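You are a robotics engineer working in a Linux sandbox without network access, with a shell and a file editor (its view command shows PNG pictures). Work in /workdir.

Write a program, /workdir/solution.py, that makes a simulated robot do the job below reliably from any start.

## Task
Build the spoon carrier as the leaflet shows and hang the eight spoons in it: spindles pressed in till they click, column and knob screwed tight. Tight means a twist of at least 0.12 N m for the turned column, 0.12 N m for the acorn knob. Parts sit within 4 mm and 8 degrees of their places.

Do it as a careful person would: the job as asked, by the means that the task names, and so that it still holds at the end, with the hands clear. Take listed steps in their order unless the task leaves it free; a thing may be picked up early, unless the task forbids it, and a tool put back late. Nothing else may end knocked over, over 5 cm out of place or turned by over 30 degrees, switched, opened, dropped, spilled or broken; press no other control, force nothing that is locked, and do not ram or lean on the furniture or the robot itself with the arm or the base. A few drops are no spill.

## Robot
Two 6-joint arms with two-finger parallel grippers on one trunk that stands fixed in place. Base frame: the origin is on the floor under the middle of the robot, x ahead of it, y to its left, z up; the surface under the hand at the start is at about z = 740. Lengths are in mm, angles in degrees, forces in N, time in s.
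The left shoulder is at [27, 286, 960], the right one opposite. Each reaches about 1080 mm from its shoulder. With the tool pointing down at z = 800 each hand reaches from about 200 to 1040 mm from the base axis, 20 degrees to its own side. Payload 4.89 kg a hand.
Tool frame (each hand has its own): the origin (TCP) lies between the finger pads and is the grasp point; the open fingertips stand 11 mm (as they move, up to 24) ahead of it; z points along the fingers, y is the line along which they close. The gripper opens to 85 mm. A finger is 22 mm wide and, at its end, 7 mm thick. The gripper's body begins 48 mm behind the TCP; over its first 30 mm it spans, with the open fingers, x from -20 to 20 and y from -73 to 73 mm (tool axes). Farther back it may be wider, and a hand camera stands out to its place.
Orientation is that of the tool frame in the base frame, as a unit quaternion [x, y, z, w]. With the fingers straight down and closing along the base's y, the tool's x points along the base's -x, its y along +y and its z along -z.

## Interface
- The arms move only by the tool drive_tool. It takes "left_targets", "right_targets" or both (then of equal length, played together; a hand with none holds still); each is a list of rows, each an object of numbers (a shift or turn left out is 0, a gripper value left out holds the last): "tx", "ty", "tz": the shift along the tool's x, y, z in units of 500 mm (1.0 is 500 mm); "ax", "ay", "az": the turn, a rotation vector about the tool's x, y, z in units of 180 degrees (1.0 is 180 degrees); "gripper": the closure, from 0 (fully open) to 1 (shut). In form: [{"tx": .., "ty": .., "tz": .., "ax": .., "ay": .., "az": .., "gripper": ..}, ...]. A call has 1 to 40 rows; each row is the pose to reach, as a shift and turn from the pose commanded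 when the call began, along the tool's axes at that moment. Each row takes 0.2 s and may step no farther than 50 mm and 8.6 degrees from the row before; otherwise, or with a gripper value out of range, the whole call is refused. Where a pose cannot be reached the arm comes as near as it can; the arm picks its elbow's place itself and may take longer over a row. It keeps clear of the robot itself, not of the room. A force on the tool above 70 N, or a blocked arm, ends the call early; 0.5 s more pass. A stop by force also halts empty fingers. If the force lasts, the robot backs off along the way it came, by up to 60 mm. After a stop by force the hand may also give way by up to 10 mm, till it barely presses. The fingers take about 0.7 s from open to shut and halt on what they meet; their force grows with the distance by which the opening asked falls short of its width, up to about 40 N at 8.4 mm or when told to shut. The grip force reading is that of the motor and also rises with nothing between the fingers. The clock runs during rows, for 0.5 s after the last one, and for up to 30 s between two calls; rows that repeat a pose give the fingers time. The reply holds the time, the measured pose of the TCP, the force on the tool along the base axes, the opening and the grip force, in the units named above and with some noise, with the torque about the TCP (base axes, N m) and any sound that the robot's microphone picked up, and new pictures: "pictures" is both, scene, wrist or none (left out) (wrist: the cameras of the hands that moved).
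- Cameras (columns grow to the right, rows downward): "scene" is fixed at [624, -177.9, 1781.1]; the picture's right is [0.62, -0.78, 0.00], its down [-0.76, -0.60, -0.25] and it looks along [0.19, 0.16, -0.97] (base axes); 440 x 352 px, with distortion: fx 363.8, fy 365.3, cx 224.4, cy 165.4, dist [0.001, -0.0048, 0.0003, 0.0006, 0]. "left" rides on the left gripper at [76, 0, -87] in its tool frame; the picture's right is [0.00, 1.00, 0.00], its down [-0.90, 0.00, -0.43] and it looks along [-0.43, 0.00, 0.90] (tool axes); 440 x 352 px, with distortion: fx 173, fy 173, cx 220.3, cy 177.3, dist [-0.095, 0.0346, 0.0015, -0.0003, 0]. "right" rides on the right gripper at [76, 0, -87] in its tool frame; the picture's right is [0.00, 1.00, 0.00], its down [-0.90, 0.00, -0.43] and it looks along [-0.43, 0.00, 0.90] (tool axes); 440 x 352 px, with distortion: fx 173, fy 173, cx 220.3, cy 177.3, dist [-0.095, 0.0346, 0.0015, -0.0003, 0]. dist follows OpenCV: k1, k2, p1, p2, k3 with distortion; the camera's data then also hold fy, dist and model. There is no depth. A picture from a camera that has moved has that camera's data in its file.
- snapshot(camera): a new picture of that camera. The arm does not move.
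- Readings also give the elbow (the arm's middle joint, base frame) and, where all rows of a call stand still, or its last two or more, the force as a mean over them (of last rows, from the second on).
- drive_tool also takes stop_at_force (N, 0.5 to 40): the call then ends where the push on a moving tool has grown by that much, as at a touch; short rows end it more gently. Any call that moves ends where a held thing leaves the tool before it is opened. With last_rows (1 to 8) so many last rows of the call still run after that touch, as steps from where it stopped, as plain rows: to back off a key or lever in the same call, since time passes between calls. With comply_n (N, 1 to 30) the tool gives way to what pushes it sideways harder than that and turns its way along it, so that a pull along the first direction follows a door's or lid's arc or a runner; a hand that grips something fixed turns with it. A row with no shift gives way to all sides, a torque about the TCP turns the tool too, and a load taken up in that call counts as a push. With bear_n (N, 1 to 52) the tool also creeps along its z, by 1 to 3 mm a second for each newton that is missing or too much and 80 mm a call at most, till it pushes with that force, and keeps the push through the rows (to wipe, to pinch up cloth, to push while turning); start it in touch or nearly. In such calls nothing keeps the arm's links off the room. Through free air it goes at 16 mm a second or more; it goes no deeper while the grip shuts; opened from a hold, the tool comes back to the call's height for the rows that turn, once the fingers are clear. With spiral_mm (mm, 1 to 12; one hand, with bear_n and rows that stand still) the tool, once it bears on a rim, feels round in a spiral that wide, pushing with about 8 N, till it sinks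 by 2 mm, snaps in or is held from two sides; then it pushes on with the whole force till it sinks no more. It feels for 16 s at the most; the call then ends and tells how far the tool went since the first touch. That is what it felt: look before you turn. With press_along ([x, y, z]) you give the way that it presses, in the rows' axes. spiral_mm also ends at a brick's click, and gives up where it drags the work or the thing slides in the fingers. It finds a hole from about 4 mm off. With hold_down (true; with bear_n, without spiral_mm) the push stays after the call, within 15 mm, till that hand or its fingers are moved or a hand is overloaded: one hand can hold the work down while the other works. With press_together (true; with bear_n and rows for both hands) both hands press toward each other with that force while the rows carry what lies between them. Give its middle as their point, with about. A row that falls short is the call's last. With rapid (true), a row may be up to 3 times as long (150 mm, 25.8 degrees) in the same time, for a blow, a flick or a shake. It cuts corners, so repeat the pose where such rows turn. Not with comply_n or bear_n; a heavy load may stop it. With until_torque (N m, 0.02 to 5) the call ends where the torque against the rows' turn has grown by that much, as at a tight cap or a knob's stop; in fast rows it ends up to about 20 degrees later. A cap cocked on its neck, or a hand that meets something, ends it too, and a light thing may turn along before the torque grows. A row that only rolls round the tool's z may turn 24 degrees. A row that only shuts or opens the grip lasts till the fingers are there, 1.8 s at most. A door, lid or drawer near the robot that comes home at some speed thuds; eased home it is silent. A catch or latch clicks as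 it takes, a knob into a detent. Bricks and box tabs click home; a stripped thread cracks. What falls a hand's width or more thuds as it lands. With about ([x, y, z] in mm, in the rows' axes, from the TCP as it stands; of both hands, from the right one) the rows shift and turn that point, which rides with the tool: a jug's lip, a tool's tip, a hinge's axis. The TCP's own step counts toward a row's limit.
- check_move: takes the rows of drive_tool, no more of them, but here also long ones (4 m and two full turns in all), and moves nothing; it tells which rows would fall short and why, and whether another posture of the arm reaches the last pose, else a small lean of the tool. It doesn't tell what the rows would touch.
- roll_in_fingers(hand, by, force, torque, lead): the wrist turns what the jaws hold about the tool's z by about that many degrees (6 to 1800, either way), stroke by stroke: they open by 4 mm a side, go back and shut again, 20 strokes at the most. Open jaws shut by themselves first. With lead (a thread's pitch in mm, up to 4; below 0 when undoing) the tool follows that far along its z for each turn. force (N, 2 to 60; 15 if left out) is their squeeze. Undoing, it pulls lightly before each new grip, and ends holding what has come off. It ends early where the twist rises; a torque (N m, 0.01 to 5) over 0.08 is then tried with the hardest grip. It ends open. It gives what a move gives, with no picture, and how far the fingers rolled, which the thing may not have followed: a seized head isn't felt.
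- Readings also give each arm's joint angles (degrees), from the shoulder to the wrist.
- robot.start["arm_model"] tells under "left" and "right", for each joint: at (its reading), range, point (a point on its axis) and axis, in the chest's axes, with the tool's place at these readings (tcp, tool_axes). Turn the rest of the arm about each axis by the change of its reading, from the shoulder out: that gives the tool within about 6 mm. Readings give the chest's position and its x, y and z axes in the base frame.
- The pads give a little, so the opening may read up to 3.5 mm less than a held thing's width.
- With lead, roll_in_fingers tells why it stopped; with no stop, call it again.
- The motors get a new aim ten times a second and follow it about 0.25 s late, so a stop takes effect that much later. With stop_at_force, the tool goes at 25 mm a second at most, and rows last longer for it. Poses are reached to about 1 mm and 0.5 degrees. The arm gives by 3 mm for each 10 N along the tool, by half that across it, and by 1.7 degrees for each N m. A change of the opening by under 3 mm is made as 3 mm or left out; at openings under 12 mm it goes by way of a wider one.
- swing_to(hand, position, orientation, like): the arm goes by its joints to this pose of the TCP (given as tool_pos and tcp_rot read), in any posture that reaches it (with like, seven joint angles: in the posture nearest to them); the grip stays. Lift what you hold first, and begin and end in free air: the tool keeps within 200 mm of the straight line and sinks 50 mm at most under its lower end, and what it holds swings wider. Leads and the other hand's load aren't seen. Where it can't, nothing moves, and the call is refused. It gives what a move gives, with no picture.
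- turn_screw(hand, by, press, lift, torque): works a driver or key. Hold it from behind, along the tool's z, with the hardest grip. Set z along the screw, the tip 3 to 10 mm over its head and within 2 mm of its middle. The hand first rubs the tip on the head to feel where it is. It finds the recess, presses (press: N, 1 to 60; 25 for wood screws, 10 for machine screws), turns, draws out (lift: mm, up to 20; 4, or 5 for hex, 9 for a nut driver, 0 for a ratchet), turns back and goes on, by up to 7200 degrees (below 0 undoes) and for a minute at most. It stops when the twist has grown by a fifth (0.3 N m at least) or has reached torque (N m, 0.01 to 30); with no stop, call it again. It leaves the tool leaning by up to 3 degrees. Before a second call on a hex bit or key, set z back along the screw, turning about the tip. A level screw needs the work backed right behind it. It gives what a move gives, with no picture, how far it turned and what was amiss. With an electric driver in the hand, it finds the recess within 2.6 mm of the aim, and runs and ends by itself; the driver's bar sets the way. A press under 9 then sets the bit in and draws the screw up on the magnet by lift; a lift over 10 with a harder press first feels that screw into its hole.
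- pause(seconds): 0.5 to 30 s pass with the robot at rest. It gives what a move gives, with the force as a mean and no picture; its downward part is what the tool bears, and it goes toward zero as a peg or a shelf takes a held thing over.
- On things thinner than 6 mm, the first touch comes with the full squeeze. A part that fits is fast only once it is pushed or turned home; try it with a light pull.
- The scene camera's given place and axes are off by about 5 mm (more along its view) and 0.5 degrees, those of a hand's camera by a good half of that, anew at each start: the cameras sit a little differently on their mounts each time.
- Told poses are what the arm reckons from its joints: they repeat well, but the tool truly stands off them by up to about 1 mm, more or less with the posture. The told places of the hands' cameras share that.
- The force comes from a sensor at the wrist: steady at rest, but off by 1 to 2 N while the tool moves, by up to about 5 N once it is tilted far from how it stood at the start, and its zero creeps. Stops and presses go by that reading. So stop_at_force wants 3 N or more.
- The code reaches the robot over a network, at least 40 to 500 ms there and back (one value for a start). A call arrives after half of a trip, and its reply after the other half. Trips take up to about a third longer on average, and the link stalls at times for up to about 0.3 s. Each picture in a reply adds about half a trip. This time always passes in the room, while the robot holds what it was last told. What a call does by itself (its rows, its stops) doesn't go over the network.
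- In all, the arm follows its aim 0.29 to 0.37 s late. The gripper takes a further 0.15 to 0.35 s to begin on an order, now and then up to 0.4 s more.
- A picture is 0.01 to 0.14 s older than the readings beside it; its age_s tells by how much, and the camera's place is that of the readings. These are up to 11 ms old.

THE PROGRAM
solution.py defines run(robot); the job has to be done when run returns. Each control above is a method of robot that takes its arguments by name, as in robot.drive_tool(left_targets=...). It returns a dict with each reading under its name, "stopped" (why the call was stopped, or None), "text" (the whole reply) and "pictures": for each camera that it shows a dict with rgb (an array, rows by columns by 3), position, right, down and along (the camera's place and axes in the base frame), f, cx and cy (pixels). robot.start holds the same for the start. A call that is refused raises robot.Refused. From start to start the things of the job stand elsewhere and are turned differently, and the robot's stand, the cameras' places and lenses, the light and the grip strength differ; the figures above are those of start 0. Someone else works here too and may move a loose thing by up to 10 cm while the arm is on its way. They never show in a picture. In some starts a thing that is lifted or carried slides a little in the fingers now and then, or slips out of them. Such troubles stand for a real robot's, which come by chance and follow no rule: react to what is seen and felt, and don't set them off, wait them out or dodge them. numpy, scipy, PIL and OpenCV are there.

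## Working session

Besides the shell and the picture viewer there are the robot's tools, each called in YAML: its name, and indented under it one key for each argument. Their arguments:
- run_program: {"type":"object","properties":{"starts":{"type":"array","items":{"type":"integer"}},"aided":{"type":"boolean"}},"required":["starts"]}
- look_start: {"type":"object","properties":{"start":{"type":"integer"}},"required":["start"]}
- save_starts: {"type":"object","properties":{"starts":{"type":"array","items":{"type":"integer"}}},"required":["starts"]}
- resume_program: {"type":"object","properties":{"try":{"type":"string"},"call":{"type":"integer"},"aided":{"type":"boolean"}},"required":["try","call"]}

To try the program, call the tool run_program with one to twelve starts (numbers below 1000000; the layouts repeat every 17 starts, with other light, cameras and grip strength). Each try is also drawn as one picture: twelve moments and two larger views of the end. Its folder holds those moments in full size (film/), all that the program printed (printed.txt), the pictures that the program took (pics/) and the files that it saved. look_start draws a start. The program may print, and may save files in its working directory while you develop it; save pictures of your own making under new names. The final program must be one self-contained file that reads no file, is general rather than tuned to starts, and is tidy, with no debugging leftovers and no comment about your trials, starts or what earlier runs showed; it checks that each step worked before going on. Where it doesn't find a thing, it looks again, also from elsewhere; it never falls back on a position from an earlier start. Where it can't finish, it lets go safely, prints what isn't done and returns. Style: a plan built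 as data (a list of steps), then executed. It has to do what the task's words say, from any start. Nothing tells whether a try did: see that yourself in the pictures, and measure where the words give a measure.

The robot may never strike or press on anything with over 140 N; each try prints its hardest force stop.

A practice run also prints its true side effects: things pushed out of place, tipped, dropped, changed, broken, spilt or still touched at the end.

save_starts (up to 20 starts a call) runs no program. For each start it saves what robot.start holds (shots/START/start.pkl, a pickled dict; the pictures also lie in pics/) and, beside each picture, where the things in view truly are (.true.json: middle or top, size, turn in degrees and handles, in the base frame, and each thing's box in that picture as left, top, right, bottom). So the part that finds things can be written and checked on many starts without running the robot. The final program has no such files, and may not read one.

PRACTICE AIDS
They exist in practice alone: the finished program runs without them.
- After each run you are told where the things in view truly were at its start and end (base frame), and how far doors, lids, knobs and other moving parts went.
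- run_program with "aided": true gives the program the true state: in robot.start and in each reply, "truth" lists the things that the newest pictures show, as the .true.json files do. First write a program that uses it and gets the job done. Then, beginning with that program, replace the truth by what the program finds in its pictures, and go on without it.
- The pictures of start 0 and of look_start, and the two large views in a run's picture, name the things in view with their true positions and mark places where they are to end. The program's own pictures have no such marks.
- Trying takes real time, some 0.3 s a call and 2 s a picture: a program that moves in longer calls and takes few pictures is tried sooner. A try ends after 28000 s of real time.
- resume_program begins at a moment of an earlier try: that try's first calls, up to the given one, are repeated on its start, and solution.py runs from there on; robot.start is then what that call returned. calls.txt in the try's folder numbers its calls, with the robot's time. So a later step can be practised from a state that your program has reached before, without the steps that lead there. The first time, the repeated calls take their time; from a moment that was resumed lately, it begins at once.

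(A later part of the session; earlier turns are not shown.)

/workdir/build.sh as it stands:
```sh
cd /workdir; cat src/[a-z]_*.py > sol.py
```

```bash
cd /workdir && cat src/h_job.py
```

```text
# ---------------------------------------------------------------- looking

WHOLE_TABLE = (620, 1130, -600, 680)

# For the left hand's camera, mirrored for the right: its place, and the tool's heading and lean.
OVERVIEWS = [((700, 260, 1090), 0, 8), ((840, 300, 1120), -95, 22), ((850, 150, 1130), -150, 10),
             ((830, 130, 1060), 80, 22)]


def overview(cell, scatter=0.0):
    """Pictures of the whole table from both hands; the first round also calibrates their cameras."""
    views = []
    for hand in sorted(HANDS, key=lambda hand: hand != cell.arm.name):
        arm, side, own = cell.use(hand), HANDS[hand], []
        for place, heading, lean in OVERVIEWS:
            place = np.multiply(place, (1, side, 1)) + RANDOM.uniform((-1, -1, 0), (0, 1, 0.3)) * scatter
            tool = pose(place) @ turn(Z, heading * side) @ turn(Y, lean) @ DOWN @ pose(-CAMERA)
            if np.isfinite(cell.world.price(hand, tool[None, None], 85, wanted=20)[0]):
                arm.travel(tool, 85)
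                own.append(arm.look())
        if arm.table_colour is None:
            arm.trim = calibrate(own)
            arm.table_colour = np.median([view.table_colour for view in own], 0)
        views += [View(view.picture, view.tool, 85, arm.trim, arm.table_colour) for view in own]
    return views


def survey(cell):
    """Finds all the things on the table."""
    views, things = overview(cell, 0.0 if cell.arm.table_colour is None else 60.0), []
    for kind in (LEAFLET, RACK, BLOCK, SLOTTED, SMALL, FOOT, COLUMN, KNOB):
        T, score = search(kind, views, things, (880, 1220, -400, 400) if kind is LEAFLET else WHOLE_TABLE)
        if score < kind.sure:
            raise Trouble(f"the {kind.name} wasn't found")
        if kind is BLOCK:
            spindles = [Layer("boxwood", moved(SPINDLE.pieces, *SUPPLY[SPINDLE][1]))]
            T = max(T, T @ turn(Z, 180), key=lambda T: fit(spindles, T, views, (1, 1, 0, 0, 0, 0), T)[1])
        things.append(Thing(kind, T))
    cell.world.front, cell.world.things = front_edge(views, things), things
    for kind, (holder, places, *_) in SUPPLY.items():
        things += [Thing(kind, local, cell.world.one(holder)) for local in places]


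def locate(world, thing, views, area):
    """The best account that the pictures give of a thing: its score, its pose, and its seat if it fell into one."""
    kind = thing.kind
    known = [other for other in world.without(thing) if not other.lost]
    family = [other for other in known if other.root is thing.root]
    others = [other for other in known if other not in family]
    alike = [other for other in others if other.kind.material in (kind.material, "paper")]
    views = [view.without(alike) for view in views]
    rests = None if thing.holder is None else [shift(Z, at(thing.local)[2])]
    T, score = search(kind, views, others, area, rests, family)
    accounts = [(score, T, None)]
    if kind in ASSEMBLY and thing.holder is None:
        guesses = [T, thing.pose] + (rods(kind, views, area) if kind.slender else [])
        for T, score in (fit_freely(kind, guess, views, others) for guess in guesses):
            accounts.append((0.85 * score - 0.02, T, None))
        for seat in world.seats(ASSEMBLY, kind) + (world.seats(SUPPLY, kind) if kind in SUPPLY else []):
            if thing.lost and norm((at(seat.pose) - thing.middle)[:2]) < 60:
                for guess in seat.pose @ turn(Z, [-15, 0, 15] if kind.period == 45 else [0]):
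                    T, score = fit(kind.layers, guess, views, (1.5, 1.5, 2, 1.5, 1.5, kind.slack[5]), guess, others)
                    accounts.append((score, T, seat))
    if kind.slender:
        accounts = [(score * min(filled(kind, T, views, others) / 0.75, 1) ** 2, T, seat)
                    for score, T, seat in accounts]
    score, T, seat = max(accounts, key=lambda account: account[0])
    return score, facing(T, views, others) if kind is SPOON and seat is None else T, seat


def find(cell, thing, arm=None):
    """Measures a thing from close by; if it isn't there, looks around it and then over the whole table."""
    world, arm, views = cell.world, arm or cell.use_nearest(thing), []
    wanted = 3 if thing.kind in SUPPLY or thing.lost else 2
    for _ in range(14):
        arm.travel(viewpoint(world, arm.name, arm.pose, thing, views, arm.held), 85 if arm.held is None else None)
        views.append(arm.look())
        if len(views) < wanted:
            continue
        before = thing.middle
        score, T, seat = locate(world, thing, views[-4:], np.repeat(before[:2], 2) + (-140, 140, -140, 140))
        if score >= thing.kind.sure and seat is not None:
            return thing.put(seat.pose if thing.kind in SUPPLY else T, seat.holder)
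        if score >= thing.kind.sure:
            world.update(thing, T)
            if norm(thing.middle - before) < 30:
                thing.lost = False
                return
            views = []
        elif len(views) > 4 and arm.held is None:
            score, T, _ = locate(world, thing, overview(cell, 60.0), WHOLE_TABLE)
            if score >= 0.6 * thing.kind.sure:
                world.update(thing, T)
            arm, views = cell.use_nearest(thing), []
    thing.lost = True
    raise Trouble(f"the {thing.kind.name} wasn't found")


def confirm(world, thing, view):
    """Tells whether one picture shows a thing about where it was, and corrects its pose."""
    slack = np.multiply(thing.kind.slack, (1, 1, 0, 0, 0, 1)).clip(0, 7 if thing.kind in DISCS else 1.5)
    T, score = fit(thing.kind.layers, thing.pose, [view], slack, pose(thing.middle), world.without(thing))
    if score < 0.8 * thing.kind.sure or norm(at(T @ thing.kind.middle) - thing.middle) > 12:
        thing.lost = True
    elif thing.kind in DISCS:
        world.update(thing, T)
    return not thing.lost


# ---------------------------------------------------------------- handling

def close_on(arm, part, tool, hold):
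    """Brings the open fingers around a part and shuts them."""
    arm.line(tool @ shift(Z, -BACK_OFF + 6))
    if arm.feel(tool @ shift(Z, np.r_[np.linspace(6 - BACK_OFF, 0, 10), 0]), 7) and norm(at(arm.pose) - at(tool)) > 3:
        problem = "the fingers met something on their way to"
    else:
        arm.grip(0)
        if abs(arm.gap - hold.width) < 4:
            return
        problem = "the fingers didn't close properly on"
        arm.grip(hold.opening)
    arm.back_off()
    part.root.lost = True
    part.put(part.pose, lost=True)
    raise Trouble(f"{problem} the {part.kind.name}")


def pick(arm, move):
    part, hold, origin = move.part, move.grasp, seat_of(move.part)
    arm.travel(part.pose @ move.take @ hold.pose @ shift(Z, -BACK_OFF), hold.opening)
    if not confirm(arm.world, part.root, arm.look()):
        raise Trouble(f"the {part.root.kind.name} isn't where it was")
    close_on(arm, part, part.pose @ move.take @ hold.pose, hold)
    local = inverse(arm.pose) @ part.pose @ move.take
    part.local, part.holder = shift(Y, -at(local @ hold.pose)[1]) @ local, arm
    arm.line(shift(Z, origin.rise) @ arm.pose, 14)


def settle(arm, tool, seat):
    """Lowers the held part by feel till the tool is at a pose; where the part lands on a rim, feels for the hole."""
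    def above():
        return at(arm.pose)[2] - at(tool)[2]

    arm.line(shift(Z, seat.depth + 11) @ tool, 18)
    for _ in range(4):
        touched, rim = arm.lower(above() + 7), above()
        if not touched or rim < seat.play or arm.held.kind is SPOON:
            return touched and rim < seat.play
        arm.bear(8, 2, spiral_mm=4)
        if above() > rim - 3:
            break
    return False


def press(arm, deep):
    """Presses the held spindle till it clicks; it gets the hard pushes only where it stands deep enough."""
    for force in (20, 32, 44) if deep else (20,):
        if not arm.clicked:
            arm.bear(force, 7)
    return arm.clicked


def place(cell, seat, give, hold):
    """Sets the held part into a seat and lets go; where it doesn't go in, it tries on either side of that spot."""
    arm, world = cell.arm, cell.world
    part = arm.held
    watch = seat.holder is not None and part.kind in SUPPLY and slant(-(seat.pose @ hold.pose)[:3, 2]) < 45
    offsets = [(0, 0, 0), (0, 0, 0), (3, 0, 0), (-3, 0, 0), (0, 3, 0), (0, -3, 0)][:6 if part.kind is SPOON else 4]
    for offset in offsets:
        def tool():
            return seat.pose @ give @ pose(offset) @ inverse(part.local)

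        arm.travel(shift(Z, seat.rise) @ tool())
        if watch and not confirm(world, seat.holder, arm.look()):
            find(cell, seat.holder, arm)
            continue
        arm.line(shift(Z, seat.rise) @ tool())
        arm.sounds = ""
        seated = settle(arm, tool(), seat)
        if seat.in_carrier and part.kind is SPINDLE:
            seated = press(arm, seated)
        if seated or not seat.in_carrier and offset == offsets[-1]:
            if seated and seat.holder is not None:
                part.put(seat.pose, seat.holder)
            else:
                part.put(part.pose, lost=not seated)
            arm.grip(hold.opening)
            arm.back_off()
            return
        arm.line(shift(Z, seat.rise) @ tool(), 14)
    raise Trouble(f"the {part.kind.name} didn't go into its place")


def drag(cell, part):
    """Pulls a part that the fingers can't get around into the open, under their shut tips."""
    hand, tool, pull = plan_drag(cell.world, part)
    arm = cell.use(hand)
    arm.travel(shift(Z, 6) @ tool @ shift(Z, -BACK_OFF), 0)
    arm.line(shift(Z, 6) @ tool, 14)
    part.lost = True
    if arm.lower(12):
        start = arm.pose
        arm.feel(pose(np.linspace(0, 1, 12)[:, None] * pull - 2 * Z) @ start, 20)
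        part.local = pose((at(arm.pose) - at(start)) * (1, 1, 0)) @ part.local
    arm.line(shift(Z, 8) @ arm.pose)
    arm.back_off()


def carry(cell, parts, seats):
    """Brings one of the parts to one of the seats; first measures what the working hand hasn't seen yet."""
    world, fresh = cell.world, set()
    for _ in range(16):
        move = plan_move(world, parts, seats, cell.arm.name)
        if move is None:
            if parts[0].holder is not None:
                raise Trouble(f"no way was found to take a {parts[0].kind.name} to its place")
            drag(cell, parts[0])
            find(cell, parts[0])
            fresh = {cell.arm}
            continue
        arm, part, seat = cell.use(move.hand), move.part, move.seat
        if part.holder is None and arm not in fresh:
            find(cell, part, arm)
            if seat.holder is not None:
                find(cell, world.carrier() if seat.in_carrier else seat.holder, cell.use(move.hand))
            fresh.add(arm)
        elif part.holder is not None and arm not in part.holder.seen_by:
            find(cell, part.holder, arm)
            part.holder.seen_by.add(arm)
        else:
            pick(arm, move)
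            place(cell, seat, move.give, move.grasp)
            if seat in seats:
                return
            parts, fresh = [part], set()
    raise Trouble(f"the {parts[0].kind.name} didn't get to its place")


def mount(cell, kind, count=1):
    """Sees to it that so many parts of a kind sit in the carrier; a stray one is taken first."""
    world = cell.world
    while len(world.mounted(kind)) < count:
        parts = [part for part in world.all(kind) if part not in world.mounted(kind)]
        carry(cell, [part for part in parts if part.holder is None][:1] or parts, world.seats(ASSEMBLY, kind))


def from_above(cell, part, hold):
    """Chooses a hand, and its pose in a mounted part's frame, for turning that part from above."""
    tools = (part.pose @ part.kind.turns @ hold.pose)[:, None] @ shift(Z, np.linspace(0, -BACK_OFF, 4))
    costs = np.array([cell.world.price(hand, tools, hold.opening, [part]) + 2 * (hand != cell.arm.name)
                      + np.abs(posture(hand, tools[:, 0]).roll) / 50 for hand in HANDS])
    if not np.isfinite(costs.min()):
        raise Trouble(f"no hand reaches the {part.kind.name} from above")
    h, k = np.unravel_index(costs.argmin(), costs.shape)
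    return cell.use(list(HANDS)[h]), part.kind.turns[k] @ hold.pose


# ---------------------------------------------------------------- the steps of the job

LEAD = 1.25  # The pitch of both threads.
SNUG, TIGHT = 0.14, 0.2  # In N m; the task asks for 0.12.


def set_foot(cell):
    """Clears a site that both hands reach and sets the foot there."""
    world, foot = cell.world, cell.world.one(FOOT)
    world.site = choose_site(world)
    for part, near in in_the_way(world, world.site).items():
        if near:
            carry(cell, [part], resting_places(world, part))
    if norm(at(foot.pose) - world.site) > 6:
        carry(cell, [foot], [Seat(None, pose(world.site))])
    # The slots are to lie on either side of the one heading that the wrist can't roll to.
    hand = min(HANDS, key=lambda hand: norm(world.one(RACK).middle - shoulder(hand)))
    roll = posture(hand, pose(world.site + 160 * Z) @ DOWN).roll
    foot.put(pose((*at(foot.pose)[:2], TABLE)) @ turn(Z, 22.5 - HANDS[hand] * roll))


def stand_knob(cell):
    """Stands the knob up near the site while the carrier isn't in the way, so that it can be taken from above."""
    knob = cell.world.one(KNOB)
    if upright(knob.pose):
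        find(cell, knob)
    if not upright(knob.pose):
        carry(cell, [knob], free_spots(cell.world, knob, pose(), 12))


def twist(arm):
    """Bears down, so that the foot can't spin, and turns slowly; tells whether the torque rose to TIGHT."""
    arm.grip(0)
    stopped = arm.drive(shift(Z, -3) @ arm.pose @ turn(Z, np.arange(-2, 19).clip(0) * 0.6), until_torque=TIGHT)
    if not stopped:
        arm.drive([shift(Z, 2.5) @ arm.pose] * 2)
    return "torque grew" in (stopped or "")


def screw_on(cell, kind, hold, turns):
    """Stands the column or the knob on its thread and screws it tight."""
    mount(cell, kind)
    world, part = cell.world, cell.world.one(kind)
    arm, grip = from_above(cell, part, hold)
    arm.travel(part.pose @ grip @ shift(Z, -BACK_OFF), hold.opening)
    if not confirm(world, world.carrier(), arm.look()):
        raise Trouble("the carrier isn't where it was")
    close_on(arm, part, part.pose @ grip, hold)
    seated, stops, tight = ASSEMBLY[kind][1][0] @ shift(Z, -turns * LEAD), 0, False
    for _ in range(int(turns / 2) + 5):
        to_go = (at(part.local) - at(seated))[2] / LEAD * 360
        stopped = arm.call("roll_in_fingers", hand=arm.name, by=float(np.clip(to_go + 90, 180, 720)), lead=LEAD,
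                           torque=SNUG, force=25)
        part.local = shift(Z, -arm.reply["fingers rolled"] / 360 * LEAD) @ part.local
        stops = stops + 1 if "rose to the torque" in (stopped or "") else 0
        tight = (stopped or to_go < 0) and twist(arm) or stops == 2
        if tight:
            break
    arm.grip(hold.opening)
    arm.back_off()
    if not tight:
        raise Trouble(f"the {kind.name} didn't get tight")
    part.local = seated


def press_home(cell, part):
    """Presses a spindle that has fallen into a hole of the wheel."""
    hold = SPINDLE.grasps[0]
    arm, grip = from_above(cell, part, hold)
    arm.travel(part.pose @ grip @ shift(Z, -BACK_OFF), hold.opening)
    close_on(arm, part, part.pose @ grip, hold)
    arm.sounds = ""
    press(arm, True)
    arm.grip(hold.opening)
    arm.back_off()


def clear_hands(cell):
    cell.use(None)


def recover(cell):
    """After a mishap: sets down what is held and looks for what isn't where it was."""
    world, arm = cell.world, cell.arm
    if arm.held is not None:
        part = arm.held
        hold = Grasp(inverse(part.local), arm.gap, arm.gap + 13)
        seats = resting_places(world, part)
        costs, turns = handling(world, part.kind, seats, [part], [hold], [arm.name])
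        if not np.isfinite(costs.min()):
            raise Trouble(f"there is nowhere to set down the {part.kind.name}")
        place(cell, seats[costs.argmin()], part.kind.turns[turns.flat[costs.argmin()]], hold)
    for thing in world.things:
        if thing.lost and (thing.kind is FOOT or thing.kind in SUPPLY):
            find(cell, world.carrier())
        if thing.lost:
            find(cell, thing)
            if thing in world.mounted(SPINDLE):
                press_home(cell, thing)


def let_go(cell):
    """Lowers what is still held till it touches, opens the fingers and takes both hands away."""
    arm = cell.arm
    try:
        if arm.held is not None:
            arm.lower(at(arm.pose)[2] - TABLE - 10)
            arm.held.put(arm.held.pose)
            arm.grip(min(arm.gap + 16, 85))
            arm.back_off()
        clear_hands(cell)
    except Trouble as trouble:
        print(f"The hands could not be taken away: {trouble}.")


@dataclass
class Step:
    name: str
    action: object
    arguments: tuple = ()


PLAN = [
    Step("find the parts", survey),
    Step("set the foot where both hands reach it", set_foot),
    Step("stand the knob ready", stand_knob),
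    Step("screw the column tight onto the foot", screw_on, (COLUMN, grasp(0, 135, 14, 14, room=20), 4.0)),
    Step("slide the slotted wheel onto the column", mount, (SLOTTED,)),
    *[Step(f"press in spindle {n}", mount, (SPINDLE, n)) for n in range(1, 9)],
    Step("set the small wheel onto the spindles", mount, (SMALL,)),
    Step("screw the knob tight", screw_on, (KNOB, grasp(0, 17, 27, 15), 6.4)),
    *[Step(f"hang spoon {n}", mount, (SPOON, n)) for n in range(1, 9)],
    Step("take the hands away", clear_hands),
]
ATTEMPTS = 6


def attempt(cell, step):
    """Carries out a step, again after a mishap; tells whether it was done."""
    for _ in range(ATTEMPTS):
        try:
            recover(cell)
            step.action(cell, *step.arguments)
            return True
        except Trouble as trouble:
            print(f"While trying to {step.name}: {trouble}.")
    return False


def run(robot):
    cell = Cell(robot)
    for index, step in enumerate(PLAN):
        if not attempt(cell, step):
            let_go(cell)
            print("Not done: " + "; ".join(step.name for step in PLAN[index:-1]) + ".")
            return
    print("The carrier is built and the eight spoons hang in it.")
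```

```bash
cd /workdir && cat dev.py fake.py x1.py
```

```text
# ================================================================ DEVELOPMENT WRAPPER
import pickle, time, traceback, os, contextlib, io
np.set_printoptions(precision=1, suppress=True, linewidth=200)
LOGF = None
STATE = dict(n=0, truth=None, clock=0)
TRUE_NAME = {"foot": "round foot", "column": "turned column", "knob": "acorn knob", "slotted wheel": "slotted wheel",
             "small wheel": "small wheel", "spindle": "turned spindle", "spoon": "boxwood spoon"}
KINDS = {k.name: k for k in (LEAFLET, RACK, BLOCK, SLOTTED, SMALL, FOOT, COLUMN, KNOB, SPINDLE, SPOON)}


def log(*a):
    LOGF.write(" ".join(str(x) for x in a) + "\n"); LOGF.flush()


class Proxy:
    def __init__(s, robot):
        s.r, s.start, s.Refused = robot, robot.start, robot.Refused

    def __getattr__(s, name):
        def f(**k):
            STATE["n"] += 1
            try:
                rep = getattr(s.r, name)(**k)
            except s.r.Refused as e:
                log(" ", STATE["n"], name, "REFUSED", e); raise
            h = k.get("hand") or k.get("camera") or ("left" if "left_targets" in k else "right")
            if rep.get("truth") is not None: STATE["truth"] = rep["truth"]
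            opt = {a: b for a, b in k.items() if "targets" not in a and a not in ("hand", "camera")}
            rows = k.get(h + "_targets")
            if name != "snapshot":
                q = Rotation.from_quat(rep[h + "_tcp_rot"]).as_matrix()
                log(" ", STATE["n"], f"{rep['clock']:.0f}s", h[0], name[:5], len(rows) if rows else "", opt or "", np.array(rep[h + "_tool_pos"]),
                    f"lean{slant(-q[:, 2]):.0f}", "F", np.array(rep[h + "_wrist_force"]), f"Tz{rep[h + '_ft_torque'][2]:.2f}", "gap", rep[h + "_finger_gap"],
                    *(["STOP", rep["stopped"]] if rep["stopped"] else []), *(["HEARD", rep["heard"]] if rep.get("heard") else []),
                    *(["rolled", rep.get("fingers rolled")] if name == "roll_in_fingers" else []))
                STATE["clock"] = rep["clock"]
                extra = [l for l in rep["text"].split("\n") if l.split(":")[0] not in rep and "joints allow" not in l and l != rep["stopped"] and not l.startswith("stopped")]
                extra += [f"{a}={b}" for a, b in rep.items() if not a.startswith(("left_", "right_", "chest")) and a not in ("text", "pictures", "clock", "stopped", "truth", "heard", "fingers rolled", "strokes") and "joints allow" not in a and not a.startswith("stopped in")]
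                if extra: log("     TEXT", extra)
            return rep
        return f


def dump_world(world):
    ix = lambda h: None if h is None else world.things.index(h) if isinstance(h, Thing) else h.name
    return dict(things=[(t.kind.name, t.local.copy(), ix(t.holder), t.lost, False, t.pose.copy()) for t in world.things],
                front=world.front, site=world.site)


def error(thing):
    tr = STATE["truth"]
    if not tr: return ""
    tr = tr["things"] if isinstance(tr, dict) else tr
    if thing.kind in (BLOCK, RACK):
        kids = [t for t in CELL.world.things if t.holder is thing]
        return "kid " + error(kids[0]) if kids else ""
    c = [t for t in tr if t["name"] == TRUE_NAME.get(thing.kind.name)]
    if not c: return "(no truth)"
    t = min(c, key=lambda t: norm(thing.middle - t["centre"]))
    out = f"err {thing.middle - t['centre']} tilt {slant(thing.pose[:3, 2]):.0f}/{t['tilt']}"
    if thing.kind is SPOON: out += f" yaw {bearing(thing.pose[:3, 0]):.0f},{bearing(thing.pose[:3, 2]):.0f}/{t['yaw']} xz {thing.pose[2, 0]:.1f}"
    if thing.kind.period == 45: out += f" dyaw {wrap(bearing(thing.pose[:3, 0]) - t['yaw'], 45):.1f}"
    return out


def instrument():
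    g = globals()
    _look, _fit = Arm.look, fit
    scores = []

    def look(arm):
        v = _look(arm)
        pickle.dump(dict(pic={k: x for k, x in v.picture.items() if k != "rgb"}, png=cv2.imencode(".png", v.picture["rgb"])[1], hand=arm.name, tool=v.tool, gap=arm.gap, trim=arm.trim,
                         colour=arm.table_colour, truth=STATE["truth"], world=dump_world(arm.world)), open(f"v{STATE['n']:04d}.pkl", "wb"))
        log(" ", STATE["n"], "look")
        return v
    Arm.look = look

    def fit2(*a, **k):
        r = _fit(*a, **k); scores.append(round(r[1], 2)); return r
    g["fit"] = fit2

    def traced(name, thing_of, show_scores=True):
        f = g[name]

        def w(*a, **k):
            th = thing_of(*a); before = th.pose.copy(); scores.clear()
            try:
                return f(*a, **k)
            finally:
                d = inverse(before) @ th.pose
                log(name.upper(), th.kind.name, scores if show_scores else max(scores or [0]), "moved", th.middle - at(before @ th.kind.middle),
                    f"{norm(rotation_vector(d)):.1f}deg", error(th))
        g[name] = w
    traced("confirm", lambda w, t, *a: t)
    traced("find", lambda c, t, *a: t, False)
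    _locate = locate

    def locate2(w, th, *a):
        r = _locate(w, th, *a); log("  locate", th.kind.name, at(r[1] @ th.kind.middle), f"tilt {slant(r[1][:3, 2]):.0f} {r[0]:.2f}", "seat" if r[2] else ""); return r
    g["locate"] = locate2
    _pick = pick

    def pick2(arm, m):
        log("PICK", m.part.kind.name, arm.name, "grasp", [x is m.grasp for x in m.part.kind.grasps].index(True), m.part.middle, "->", at(m.seat.pose), m.seat.holder and m.seat.holder.kind.name)
        return _pick(arm, m)
    g["pick"] = pick2
    _settle = settle

    def settle2(arm, tool, seat):
        r = _settle(arm, tool, seat); log("SETTLE", r, at(arm.pose) - at(tool)); return r
    g["settle"] = settle2
    _twist = twist

    def twist2(*a):
        r = _twist(*a); log("TWIST", r); return r
    g["twist"] = twist2
    _init = Trouble.__init__

    def init(s, *a):
        _init(s, *a); log("TROUBLE", *a, "<", " ".join(f.name for f in traceback.extract_stack()[-8:-1] if f.name not in ("w", "f")))
    Trouble.__init__ = init


def dropper(cell, seed):
    """practice only: opens the fingers at a random moment of chosen carries, to exercise the recovery"""
    rng = np.random.default_rng(seed)
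    plan = {k: set(rng.choice(8 if k in ("spindle", "spoon") else 1, n, replace=False).tolist()) for k, n in DROPS.items()} if rng.random() < DROP_SHARE else {}
    log("DROPPLAN", plan)
    g = globals(); _pick, _drive, _mount = pick, Arm.drive, mount
    count, fuse = {}, [None]

    def pick3(arm, m):
        k = m.part.kind.name; n = count.get(k, 0)
        fresh = m.part.holder is not None or m.part.kind not in SUPPLY
        count[k] = n + fresh
        fuse[0] = rng.uniform(3, 26) if fresh and n in plan.get(k, ()) else None
        return _pick(arm, m)

    def drive3(arm, poses, gap=None, **o):
        if fuse[0] is not None and arm.held is not None and gap is None and "bear_n" not in o:
            if len(poses) > fuse[0]:
                i = int(fuse[0]); fuse[0] = None
                if i: _drive(arm, poses[:i], None, **o)
                log("DEVDROP", arm.held.kind.name, arm.held.middle)
                rest = (list(poses[i:i + 3]) + [poses[min(i + 2, len(poses) - 1)]] * 5)[:5]
                part = arm.held; local = part.local; part.put(part.pose)
                _drive(arm, rest, arm.gap + 9)
                part.local, part.holder = local, arm
                return _drive(arm, [arm.pose], 0)
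            fuse[0] -= len(poses)
        return _drive(arm, poses, gap, **o)

    def mount3(cell, kind, count=1):
        return _mount(cell, kind, count - (8 - len(cell.world.all(kind)) if kind in SUPPLY else 0))
    g["pick"], Arm.drive = pick3, drive3
    for st in PLAN:
        if st.action is _mount: st.action = mount3


def run(robot):
    global LOGF, CELL
    LOGF = open("log.txt", "w")
    instrument()
    CELL = cell = Cell(Proxy(robot))
    first = 0
    if DROPS: dropper(cell, int(robot.start["left_tool_pos"][0] * 10 + robot.start["right_tool_pos"][0] * 1000))
    if RESUME:
        s = pickle.load(open(RESUME, "rb")); first = s["step"]; STATE["n"] = s["n"]
        w = cell.world; w.front, w.site = s["world"]["front"], s["world"]["site"]
        w.things = [Thing(KINDS[t[0]], t[1], None, t[3]) for t in s["world"]["things"]]
        for th, t in zip(w.things, s["world"]["things"]):
            th.holder = None if t[2] is None else cell.arms[t[2]] if isinstance(t[2], str) else w.things[t[2]]
        for h, (trim, col) in s["cams"].items(): cell.arms[h].trim, cell.arms[h].table_colour = trim, col
        cell.arm = cell.arms[s["arm"]]
    for index, step in enumerate(PLAN):
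        if index < first or index in SKIP: continue
        if index > LAST: print("stopped before", step.name); return
        log("STEP", index, step.name, "call", STATE["n"], f"cpu {time.process_time():.0f}")
        pickle.dump(dict(step=index, n=STATE["n"], world=dump_world(cell.world), arm=cell.arm.name,
                         cams={h: (a.trim, a.table_colour) for h, a in cell.arms.items()}), open(f"s{index:02d}.pkl", "wb"))
        try:
            with contextlib.redirect_stdout(io.StringIO()): ok = attempt(cell, step)
        except Exception:
            log(traceback.format_exc()); print("CRASH", traceback.format_exc()[-400:]); return
        strays = [t for t in cell.world.things if t.kind in SUPPLY and t.holder is None]
        if not ok and DROPS and strays and cell.arm.held is None:
            log("GIVEN UP ON", strays[0].kind.name); print("gave up a", strays[0].kind.name); cell.world.things.remove(strays[0]); continue
        if not ok:
            let_go(cell); print("NOT DONE", step.name); log("NOT DONE"); return
    log("DONE"); print("DONE", STATE["clock"])
"""kinematic dry run: planning only"""
import sol,sys,time,pickle
from sol import *
np.set_printoptions(precision=1,suppress=True,linewidth=170)
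class Fake:
    class Refused(Exception): pass
    def __init__(s):
        s.T={'left':pose((536,165,1004))@DOWN,'right':pose((632,-267,1092))@DOWN};s.g={'left':85.,'right':85.};s.t=0;s.start=s.rep();s.width=0;s.n=0
    def rep(s,**k):
        d=dict(stopped=None,clock=s.t)
        for h in HANDS: d.update({h+'_tool_pos':at(s.T[h]),h+'_tcp_rot':Rotation.from_matrix(s.T[h][:3,:3]).as_quat(),h+'_finger_gap':s.g[h],h+'_ft_torque':[0,0,0]})
        d.update(k);return d
    def drive_tool(s,**k):
        h='left' if 'left_targets' in k else 'right';rows=k[h+'_targets'];assert len(rows)<=40
        P=np.array([s.T[h]]+[s.T[h]@pose(np.array([r['tx'],r['ty'],r['tz']])*500)@spin(np.array([r['ax'],r['ay'],r['az']])*180) for r in rows])
        D=inverse(P[:-1])@P[1:];assert norm(at(D)).max()<48 and norm(rotation_vector(D)).max()<8.2,(norm(at(D)).max(),norm(rotation_vector(D)).max())
        s.T[h]=P[-1];s.t+=.2*len(rows)+.8
        if 'stop_at_force' in k and s.cell.arms[h].held is not None: s.T[h]=shift(Z,7)@P[-1];return s.rep(stopped='force') if len(rows)<21 or norm(at(D[-1]))<.1 else (s.T.__setitem__(h,P[-1]) or s.rep())
        if 'gripper' in rows[-1]: s.g[h]=max((1-rows[-1]['gripper'])*85,s.width)
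        if 'bear_n' in k: return s.rep(heard='snap',stopped='x')
        if 'until_torque' in k: return s.rep(stopped='torque grew')
        return s.rep()
    def roll_in_fingers(s,**k): s.t+=140;return s.rep(stopped='x',**{'fingers rolled':720})
def dry(w,front,verbose=False):
    r=Fake();cell=Cell(r);r.cell=cell;W=cell.world;K={k.name:k for k in (LEAFLET,RACK,BLOCK,SLOTTED,SMALL,FOOT,COLUMN,KNOB)}
    W.things=[Thing(K[n],T) for n,T in w];W.front=front
    b=W.one(BLOCK)
    if b.pose[1,0]>0: b.local=b.local@turn(Z,180)
    for kind,(holder,places,*_) in SUPPLY.items(): W.things+=[Thing(kind,l,W.one(holder)) for l in places]
    class V:
        def __init__(s,arm): s.eye=at(arm.pose@pose(CAMERA));r.t+=.5;r.n+=1
    Arm.look=lambda a:V(a);sol.confirm=lambda *a:True
    sol.locate=lambda w,t,*a:(1,t.pose,None)
    def co(arm,part,tool,hold):
        r.width=hold.width;CO(arm,part,tool,hold);r.width=0
    def tw(arm):
        return .2
    log=[]
    def pk(arm,m):
        c=handling(W,m.part.kind,[seat_of(m.part)],[m.part],[m.grasp],[arm.name])[0].min();c2=handling(W,m.part.kind,[m.seat],[m.part],[m.grasp],[arm.name])[0].min()
        j=[g is m.grasp for g in m.part.kind.grasps].index(True)
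        log.append(f"{m.part.kind.name[:3]}{'' if m.seat.in_carrier else '>'}:{arm.name[0]}{j}/{c:.0f}/{c2:.0f}");PK(arm,m)
    sol.close_on,sol.pick,sol.twist=co,pk,tw
    t=time.time();ok=True
    for st in PLAN[1:]:
        if not attempt(cell,st): ok=False;break
    print('OK' if ok else 'FAIL',W.site[:2].round(),f'{r.t:.0f}s {r.n}pics cpu{time.time()-t:.0f}',' '.join(log),flush=True)
    return ok
CO,PK=sol.close_on,sol.pick
if __name__=='__main__':
    W=pickle.load(open('tmp/worlds.pkl','rb'))
    for i in map(int,sys.argv[1:]):
        print(i,end=' ');dry(W[i][:-1],W[i][-1][1])
from vw import *
import time
# the real survey / locate / confirm, on saved pictures
for run in sys.argv[1:]:
    ns = calls(run)[:8]; raw = [load(run, n)[0] for n in ns]
    hands = [pickle.load(open(f'{rd(run)}/v{n:04d}.pkl', 'rb'))['hand'] for n in ns]
    vs = []
    for h in HANDS:
        own = [v for v, hh in zip(raw, hands) if hh == h]; trim = calibrate(own); col = np.median([v.table_colour for v in own], 0)
        vs += [View(v.picture, v.tool, 85, trim, col) for v in own]
    sol.overview = lambda c, s=0: vs
    class C: world = World(); arm = type('a', (), dict(table_colour=None))
    survey(C); w = C.world; out = []
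    truth = [t for v in raw for t in v.truth]
    for th in w.things:
        c = [t for t in truth if t['name'] == TRUE_NAME.get(th.kind.name)]
        if c and (th.holder is None or th is w.all(th.kind)[0]): out.append(f"{th.kind.name[:5]} {min(norm(th.middle - t['centre']) for t in c):.0f}")
    print(run, *out)
    if run == sys.argv[1]:
        for k in (KNOB, BLOCK, SPOON, SPINDLE, SLOTTED):
            th = w.one(k); r = locate(w, th, vs[:3], np.repeat(th.middle[:2], 2) + (-140, 140, -140, 140)); print(k.name, r[0], confirm(w, th.root, vs[0]))
```

```bash
cd /workdir && sh build.sh && python sigcheck.py | grep -v " top$"; (python fake.py 0 1 2 3 4 5 6 7 8 > tmp/fa.txt 2>&1 &  python fake.py 9 10 11 12 13 14 15 16 > tmp/fb.txt 2>&1; wait); cat tmp/fa.txt tmp/fb.txt
```

```text
0 OK [692. -16.] 1108s 70pics cpu52 sma>:l0/0/0 foo>:l4/0/0 kno>:r8/2/0 col>:l101/5/4 col:l5/0/0 slo:l0/0/0 spi:l1/0/0 spi:l0/0/0 spi:l0/0/0 spi:l0/0/0 spi:l0/0/0 spi:l1/0/0 spi:l1/0/0 spi:l3/1/2 sma:l0/0/0 kno:r0/0/0 spo:r0/3/1 spo:r0/3/2 spo:r3/2/2 spo:r4/2/2 spo:r4/2/2 spo:r3/0/1 spo:r4/2/1 spo:r3/0/1
1 OK [692. -16.] 1082s 67pics cpu48 foo>:l4/0/0 kno>:r10/2/0 kno>:l8/0/0 col:l5/1/0 slo:l0/0/0 spi:l0/0/0 spi:l0/0/0 spi:l0/0/0 spi:l0/0/0 spi:l0/0/0 spi:l1/0/0 spi:l0/0/0 spi:l3/1/2 sma:l0/0/0 kno:l2/1/1 spo:r0/3/1 spo:r0/0/2 spo:r3/2/2 spo:r3/0/1 spo:r4/2/2 spo:r3/0/1 spo:r4/2/1 spo:r3/0/1
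2 OK [692.  32.] 1042s 64pics cpu32 foo>:l0/0/0 kno>:l5/0/0 col:l4/0/0 slo:l0/0/0 spi:l0/0/0 spi:l0/0/0 spi:l0/0/0 spi:l0/0/0 spi:l0/0/0 spi:l0/0/0 spi:l0/0/0 spi:l3/1/2 sma:l0/0/0 kno:r0/0/0 spo:r0/3/2 spo:r0/3/2 spo:r2/3/2 spo:r4/2/2 spo:r4/2/2 spo:r3/0/1 spo:r4/2/1 spo:r3/0/1
3 OK [692. -16.] 1123s 70pics cpu54 sma>:l0/0/0 foo>:l5/0/0 kno>:l5/1/0 col>:l26/3/2 col:r4/0/0 slo:r0/0/0 spi:l0/0/0 spi:l0/0/0 spi:l0/0/0 spi:l0/0/0 spi:l0/0/0 spi:l0/0/0 spi:l0/0/0 spi:l3/1/2 sma:l0/0/0 kno:r0/0/0 spo:r0/3/1 spo:r0/3/2 spo:r3/2/2 spo:r3/0/1 spo:r4/2/2 spo:r3/0/1 spo:r4/2/1 spo:r3/0/1
4 OK [696.  -8.] 1051s 63pics cpu31 kno>:r24/3/2 col:l4/0/0 slo:l0/0/0 spi:l1/0/0 spi:l0/0/0 spi:l0/0/0 spi:l0/0/0 spi:l0/0/0 spi:l1/0/0 spi:l1/0/0 spi:l3/1/2 sma:l0/0/0 kno:l0/0/0 spo:r0/3/1 spo:r0/3/2 spo:r3/3/2 spo:r4/2/2 spo:r3/3/1 spo:r0/3/0 spo:l2/0/2 spo:l4/1/1
5 OK [692.  16.] 1078s 67pics cpu27 sma>:r0/0/0 foo>:r4/0/0 kno>:l8/0/0 col:l5/3/0 slo:l0/0/0 spi:l0/0/0 spi:l0/0/0 spi:l0/0/0 spi:l0/0/0 spi:l0/0/0 spi:l0/0/0 spi:l0/0/0 spi:l3/1/2 sma:r0/0/0 kno:r0/0/0 spo:r0/3/1 spo:r0/3/2 spo:r2/3/2 spo:r4/2/2 spo:r4/2/2 spo:r3/1/1 spo:r4/2/1 spo:r3/1/1
6 OK [692. -16.] 1130s 70pics cpu49 sma>:l0/0/0 foo>:l5/1/0 kno>:l6/0/0 col>:r10/3/1 col:r4/0/0 slo:r0/1/0 spi:l1/0/0 spi:l0/0/0 spi:l0/0/0 spi:l0/0/0 spi:l0/0/0 spi:l1/0/0 spi:l1/0/0 spi:l3/1/2 sma:l0/0/0 kno:l0/0/0 spo:r0/3/1 spo:r0/3/2 spo:r3/2/2 spo:r4/2/2 spo:r4/2/2 spo:r3/0/1 spo:r4/2/1 spo:r3/0/1
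7 OK [692. -16.] 1090s 67pics cpu28 sma>:l0/0/0 foo>:l0/0/0 kno>:r3/1/0 col:l4/0/0 slo:l0/0/0 spi:l1/0/0 spi:l0/0/0 spi:l0/0/0 spi:l0/0/0 spi:l0/0/0 spi:l1/0/0 spi:l1/0/0 spi:l3/1/2 sma:l0/0/0 kno:r0/0/0 spo:r0/3/1 spo:r0/3/2 spo:r3/2/2 spo:r4/2/2 spo:r4/2/2 spo:r3/0/1 spo:r4/2/1 spo:r3/0/1
8 OK [692.  56.] 1117s 72pics cpu43 sma>:l0/0/0 foo>:l5/0/0 kno>:l11/1/1 kno>:l5/0/0 col:l22/3/2 slo:l0/0/0 spi:l1/0/0 spi:l0/0/0 spi:l0/0/0 spi:l0/0/0 spi:l0/0/0 spi:l1/0/0 spi:l1/0/0 spi:l3/1/2 sma:l0/0/0 kno:l0/0/0 spo:r0/3/2 spo:r0/3/1 spo:r3/3/1 spo:r4/2/2 spo:r3/1/1 spo:l5/1/2 spo:r4/2/1 spo:r3/0/1
9 OK [684.  88.] 1116s 72pics cpu75 col>:l4/0/0 foo>:l4/1/0 kno>:r12/3/1 kno>:r8/0/0 col:l4/0/0 slo:l0/0/0 spi:l0/0/0 spi:l0/0/0 spi:l0/0/0 spi:l0/0/0 spi:l0/0/0 spi:l1/0/0 spi:l1/0/0 spi:l3/1/2 sma:l3/1/1 kno:r0/0/0 spo:r0/3/1 spo:r0/3/1 spo:r4/2/2 spo:r3/0/1 spo:l3/3/2 spo:l3/1/1 spo:l4/2/2 spo:l3/1/1
10 OK [692.   8.] 1120s 70pics cpu56 sma>:l0/0/0 foo>:l5/0/0 kno>:l8/0/0 col>:l10/1/1 col:r4/0/0 slo:r0/1/0 spi:l0/0/0 spi:l0/0/0 spi:l0/0/0 spi:l0/0/0 spi:l0/0/0 spi:l0/0/0 spi:l0/0/0 spi:l3/1/2 sma:l0/0/0 kno:l0/0/0 spo:r0/3/1 spo:r0/3/2 spo:r2/3/2 spo:r4/2/2 spo:r4/2/2 spo:r3/1/1 spo:r4/2/1 spo:r3/1/1
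11 OK [692. -16.] 1086s 67pics cpu54 foo>:l4/0/0 kno>:l5/1/0 col>:l10/1/1 col:r4/0/0 slo:l0/0/0 spi:l0/0/0 spi:l0/0/0 spi:l0/0/0 spi:l0/0/0 spi:l0/0/0 spi:l1/0/0 spi:l0/0/0 spi:l3/1/2 sma:l0/0/0 kno:r0/0/0 spo:r0/3/1 spo:r0/3/2 spo:r3/2/2 spo:r4/2/2 spo:r4/2/2 spo:r3/0/1 spo:r4/2/1 spo:r3/0/1
12 OK [692.  24.] 1075s 67pics cpu53 foo>:l0/0/0 kno>:l22/3/2 col>:l59/3/3 col:l5/0/0 slo:l0/0/0 spi:l0/0/0 spi:l0/0/0 spi:l0/0/0 spi:l0/0/0 spi:l0/0/0 spi:l0/0/0 spi:l0/0/0 spi:l3/1/2 sma:l0/0/0 kno:l0/0/0 spo:r0/3/1 spo:r0/3/2 spo:r2/3/2 spo:r4/2/2 spo:r4/2/2 spo:r3/1/1 spo:r4/2/1 spo:r3/1/1
13 OK [692.  56.] 1114s 69pics cpu44 foo>:l0/0/0 kno>:l13/1/1 kno>:r8/1/0 col:l4/0/0 slo:l0/0/0 spi:l0/0/0 spi:l0/0/0 spi:l0/0/0 spi:l0/0/0 spi:l0/0/0 spi:l0/0/0 spi:l0/0/0 spi:l3/1/2 sma:l0/0/0 kno:l0/0/0 spo:r0/3/1 spo:r0/0/2 spo:r3/2/1 spo:r4/2/2 spo:r3/0/1 spo:l4/1/2 spo:r4/2/1 spo:r3/0/1
14 OK [684.  88.] 1058s 68pics cpu38 kno>:l8/0/0 foo>:l3/1/1 col:l20/3/2 slo:l0/0/0 spi:l0/0/0 spi:l0/0/0 spi:l0/0/0 spi:l0/0/0 spi:l0/0/0 spi:l0/0/0 spi:l0/0/0 spi:l3/1/2 sma:l3/1/1 kno:l0/0/0 spo:r0/3/1 spo:r0/3/1 spo:r4/2/2 spo:r4/2/2 spo:l3/3/2 spo:r4/2/1 spo:r3/1/1 spo:l3/1/1
15 OK [692. -16.] 1090s 67pics cpu46 foo>:l0/0/0 kno>:r5/0/0 col>:r37/1/1 col:l5/0/0 slo:l0/0/0 spi:l0/0/0 spi:l0/0/0 spi:l0/0/0 spi:l0/0/0 spi:l0/0/0 spi:l0/0/0 spi:l0/0/0 spi:l3/1/2 sma:l3/1/1 kno:r0/0/0 spo:r0/3/1 spo:r2/3/3 spo:r3/3/2 spo:r3/1/1 spo:r4/2/2 spo:r3/0/1 spo:r4/2/1 spo:r2/0/1
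16 OK [692. -16.] 1114s 70pics cpu69 foo>:l0/0/0 kno>:r11/1/1 kno>:r5/0/0 col>:l37/1/1 col:l5/0/0 slo:l0/0/0 spi:l0/0/0 spi:l0/0/0 spi:l0/0/0 spi:l0/0/0 spi:l0/0/0 spi:l1/0/0 spi:l1/0/0 spi:l3/1/2 sma:l3/1/1 kno:r0/0/0 spo:r0/3/1 spo:r0/0/2 spo:r3/2/2 spo:r3/0/1 spo:r4/2/2 spo:r3/0/1 spo:r4/2/1 spo:r3/0/1
```

```bash
cd /workdir && python x1.py 028_start68 2>&1 | tail -8; cat vw.py; cat x4.py; ls runs | tail -20
```

```text
028_start68 slott 1 small 0 foot 0 colum 2 knob 2 spind 1 spoon 1
knob 0.3444281816482544 True
spindle block 0.5576052358985837 True
spoon 0.0005364937492014531 True
spindle 0.098313 True
slotted wheel 0.6026289214690527 True
import sol,pickle,glob,sys,os
from sol import *
np.set_printoptions(precision=1,suppress=True,linewidth=170)
KINDS={k.name:k for k in (LEAFLET,RACK,BLOCK,SLOTTED,SMALL,FOOT,COLUMN,KNOB,SPINDLE,SPOON)}
TRUE_NAME = {"foot": "round foot", "column": "turned column", "knob": "acorn knob", "slotted wheel": "slotted wheel","small wheel": "small wheel", "spindle": "turned spindle", "spoon": "boxwood spoon"}
class A:
    def __init__(s,name,T,gap,world): s.name,s.pose,s.gap,s.world=name,T,gap,world
    @property
    def held(s): return next((t for t in s.world.things if t.holder is s),None)
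def rd(run): return glob.glob(f'/workdir/runs/*{run}')[-1] if not os.path.isdir(run) else run
def calls(run): return [int(f[-8:-4]) for f in sorted(glob.glob(rd(run)+'/v*.pkl'))]
def load(run,n):
    d=pickle.load(open(f'{rd(run)}/v{n:04d}.pkl','rb'));pic=dict(d['pic'],rgb=cv2.imdecode(d['png'],1))
    v=View(pic,d['tool'],d['gap'],d['trim'],d['colour']);w=World();w.front,w.site=d['world']['front'],d['world']['site']
    arm=A(d['hand'],d['tool'],d['gap'],w)
    w.things=[Thing(KINDS[t[0]],t[1],None,t[3]) for t in d['world']['things']]
    for th,t in zip(w.things,d['world']['things']): th.holder=None if t[2] is None else arm if isinstance(t[2],str) else w.things[t[2]]
    tr=d['truth'];v.truth=(tr['things'] if isinstance(tr,dict) else tr) or []
    return v,w,arm
def draw(v,items,centre,half=60,k=4,text=''):
    im=cv2.resize(v.picture['rgb'][...,::-1],None,fx=k,fy=k,interpolation=cv2.INTER_CUBIC)
    for (layers,T),col in zip(items,[(255,255,0),(255,0,255),(0,255,0),(0,0,255)]*9):
        for L in layers:
            if L.pieces: P,o,n=v.outline([apply(T,p) for p in L.pieces]);uv=v.project(P)+o
            else: uv=v.project(apply(T,L.spots))
            for u in ((uv+.5)*k-.5).round().astype(int): cv2.circle(im,tuple(map(int,u)),1,col,-1)
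    c=(v.project(np.array(centre,float))*k).astype(int).clip(0,(440*k,352*k))
    im=np.pad(im,((half*k,)*2,(half*k,)*2,(0,0)))[c[1]:c[1]+2*half*k,c[0]:c[0]+2*half*k].copy()
    cv2.putText(im,str(text),(3,14),0,.5,(255,255,255));return im
def sheet(ims,cols):
    ims=list(ims)
    while len(ims)%cols: ims.append(ims[0]*0)
    cv2.imwrite('/workdir/tmp/m.png',np.vstack([np.hstack(ims[i:i+cols]) for i in range(0,len(ims),cols)]))
from vw import *
import re
def cases(pattern):
    for d in sorted(glob.glob('runs/'+pattern)):
        L=open(d+'/log.txt').read().split('\n')
        for i,l in enumerate(L):
            m=re.match(r'TROUBLE the (spoon|spindle) slipped',l)
            if not m: continue
            js=[j for j in range(i,len(L)) if re.match(f'FIND {m.group(1)} [0-9]',L[j])]
            if not js: continue
            ns=[int(x.split()[0]) for x in L[i:js[0]] if x.endswith(' look')]
            at_=[x for x in L[i:js[0]] if x.startswith('  locate '+m.group(1)+' [')]
            if at_: yield d,m.group(1),ns,np.array([float(x) for x in re.search(r'\[(.*?)\]',at_[-1]).group(1).split()])
def lost_one(d,k,ns):
    w0=load(d,ns[0])[1]; i=[i for i,t in enumerate(w0.things) if t.lost and t.kind.name==k][0]
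    v,w,arm=load(d,ns[-1]); return v,w,w.things[i]
if __name__=='__main__':
    ims=[]
    for d,k,ns,p in cases(sys.argv[1]):
        if k!=sys.argv[2]: continue
        v,w,th=lost_one(d,k,ns); views=[load(d,n)[0] for n in ns[-3:]]
        s,T,seat=locate(w,th,views,np.repeat(p[:2],2)+(-100,100,-100,100)); th.put(T)
        pickle.dump((T,seat is not None),open(f'tmp/found_{d[-2:]}_{ns[-1]}.pkl','wb'))
        print(d[-7:],ns[-3:],f'{s:.2f}',th.middle,f'{slant(th.pose[:3,2]):.0f}', 'carrier',at(w.one(FOOT).pose)[:2])
        ims+=[draw(v,[(th.kind.layers,th.pose)],th.middle,half=80,k=2,text=f'{d[-2:]} {ns[-1]}') for v in views[-2:]]
    sheet(ims,4)
028_start74
028_start75
028_start77
028_start78
028_start80
028_start82
029_start68
029_start69
029_start70
029_start71
029_start72
029_start73
029_start74
029_start75
029_start77
029_start78
029_start80
029_start82
030_start68
031_start68
```

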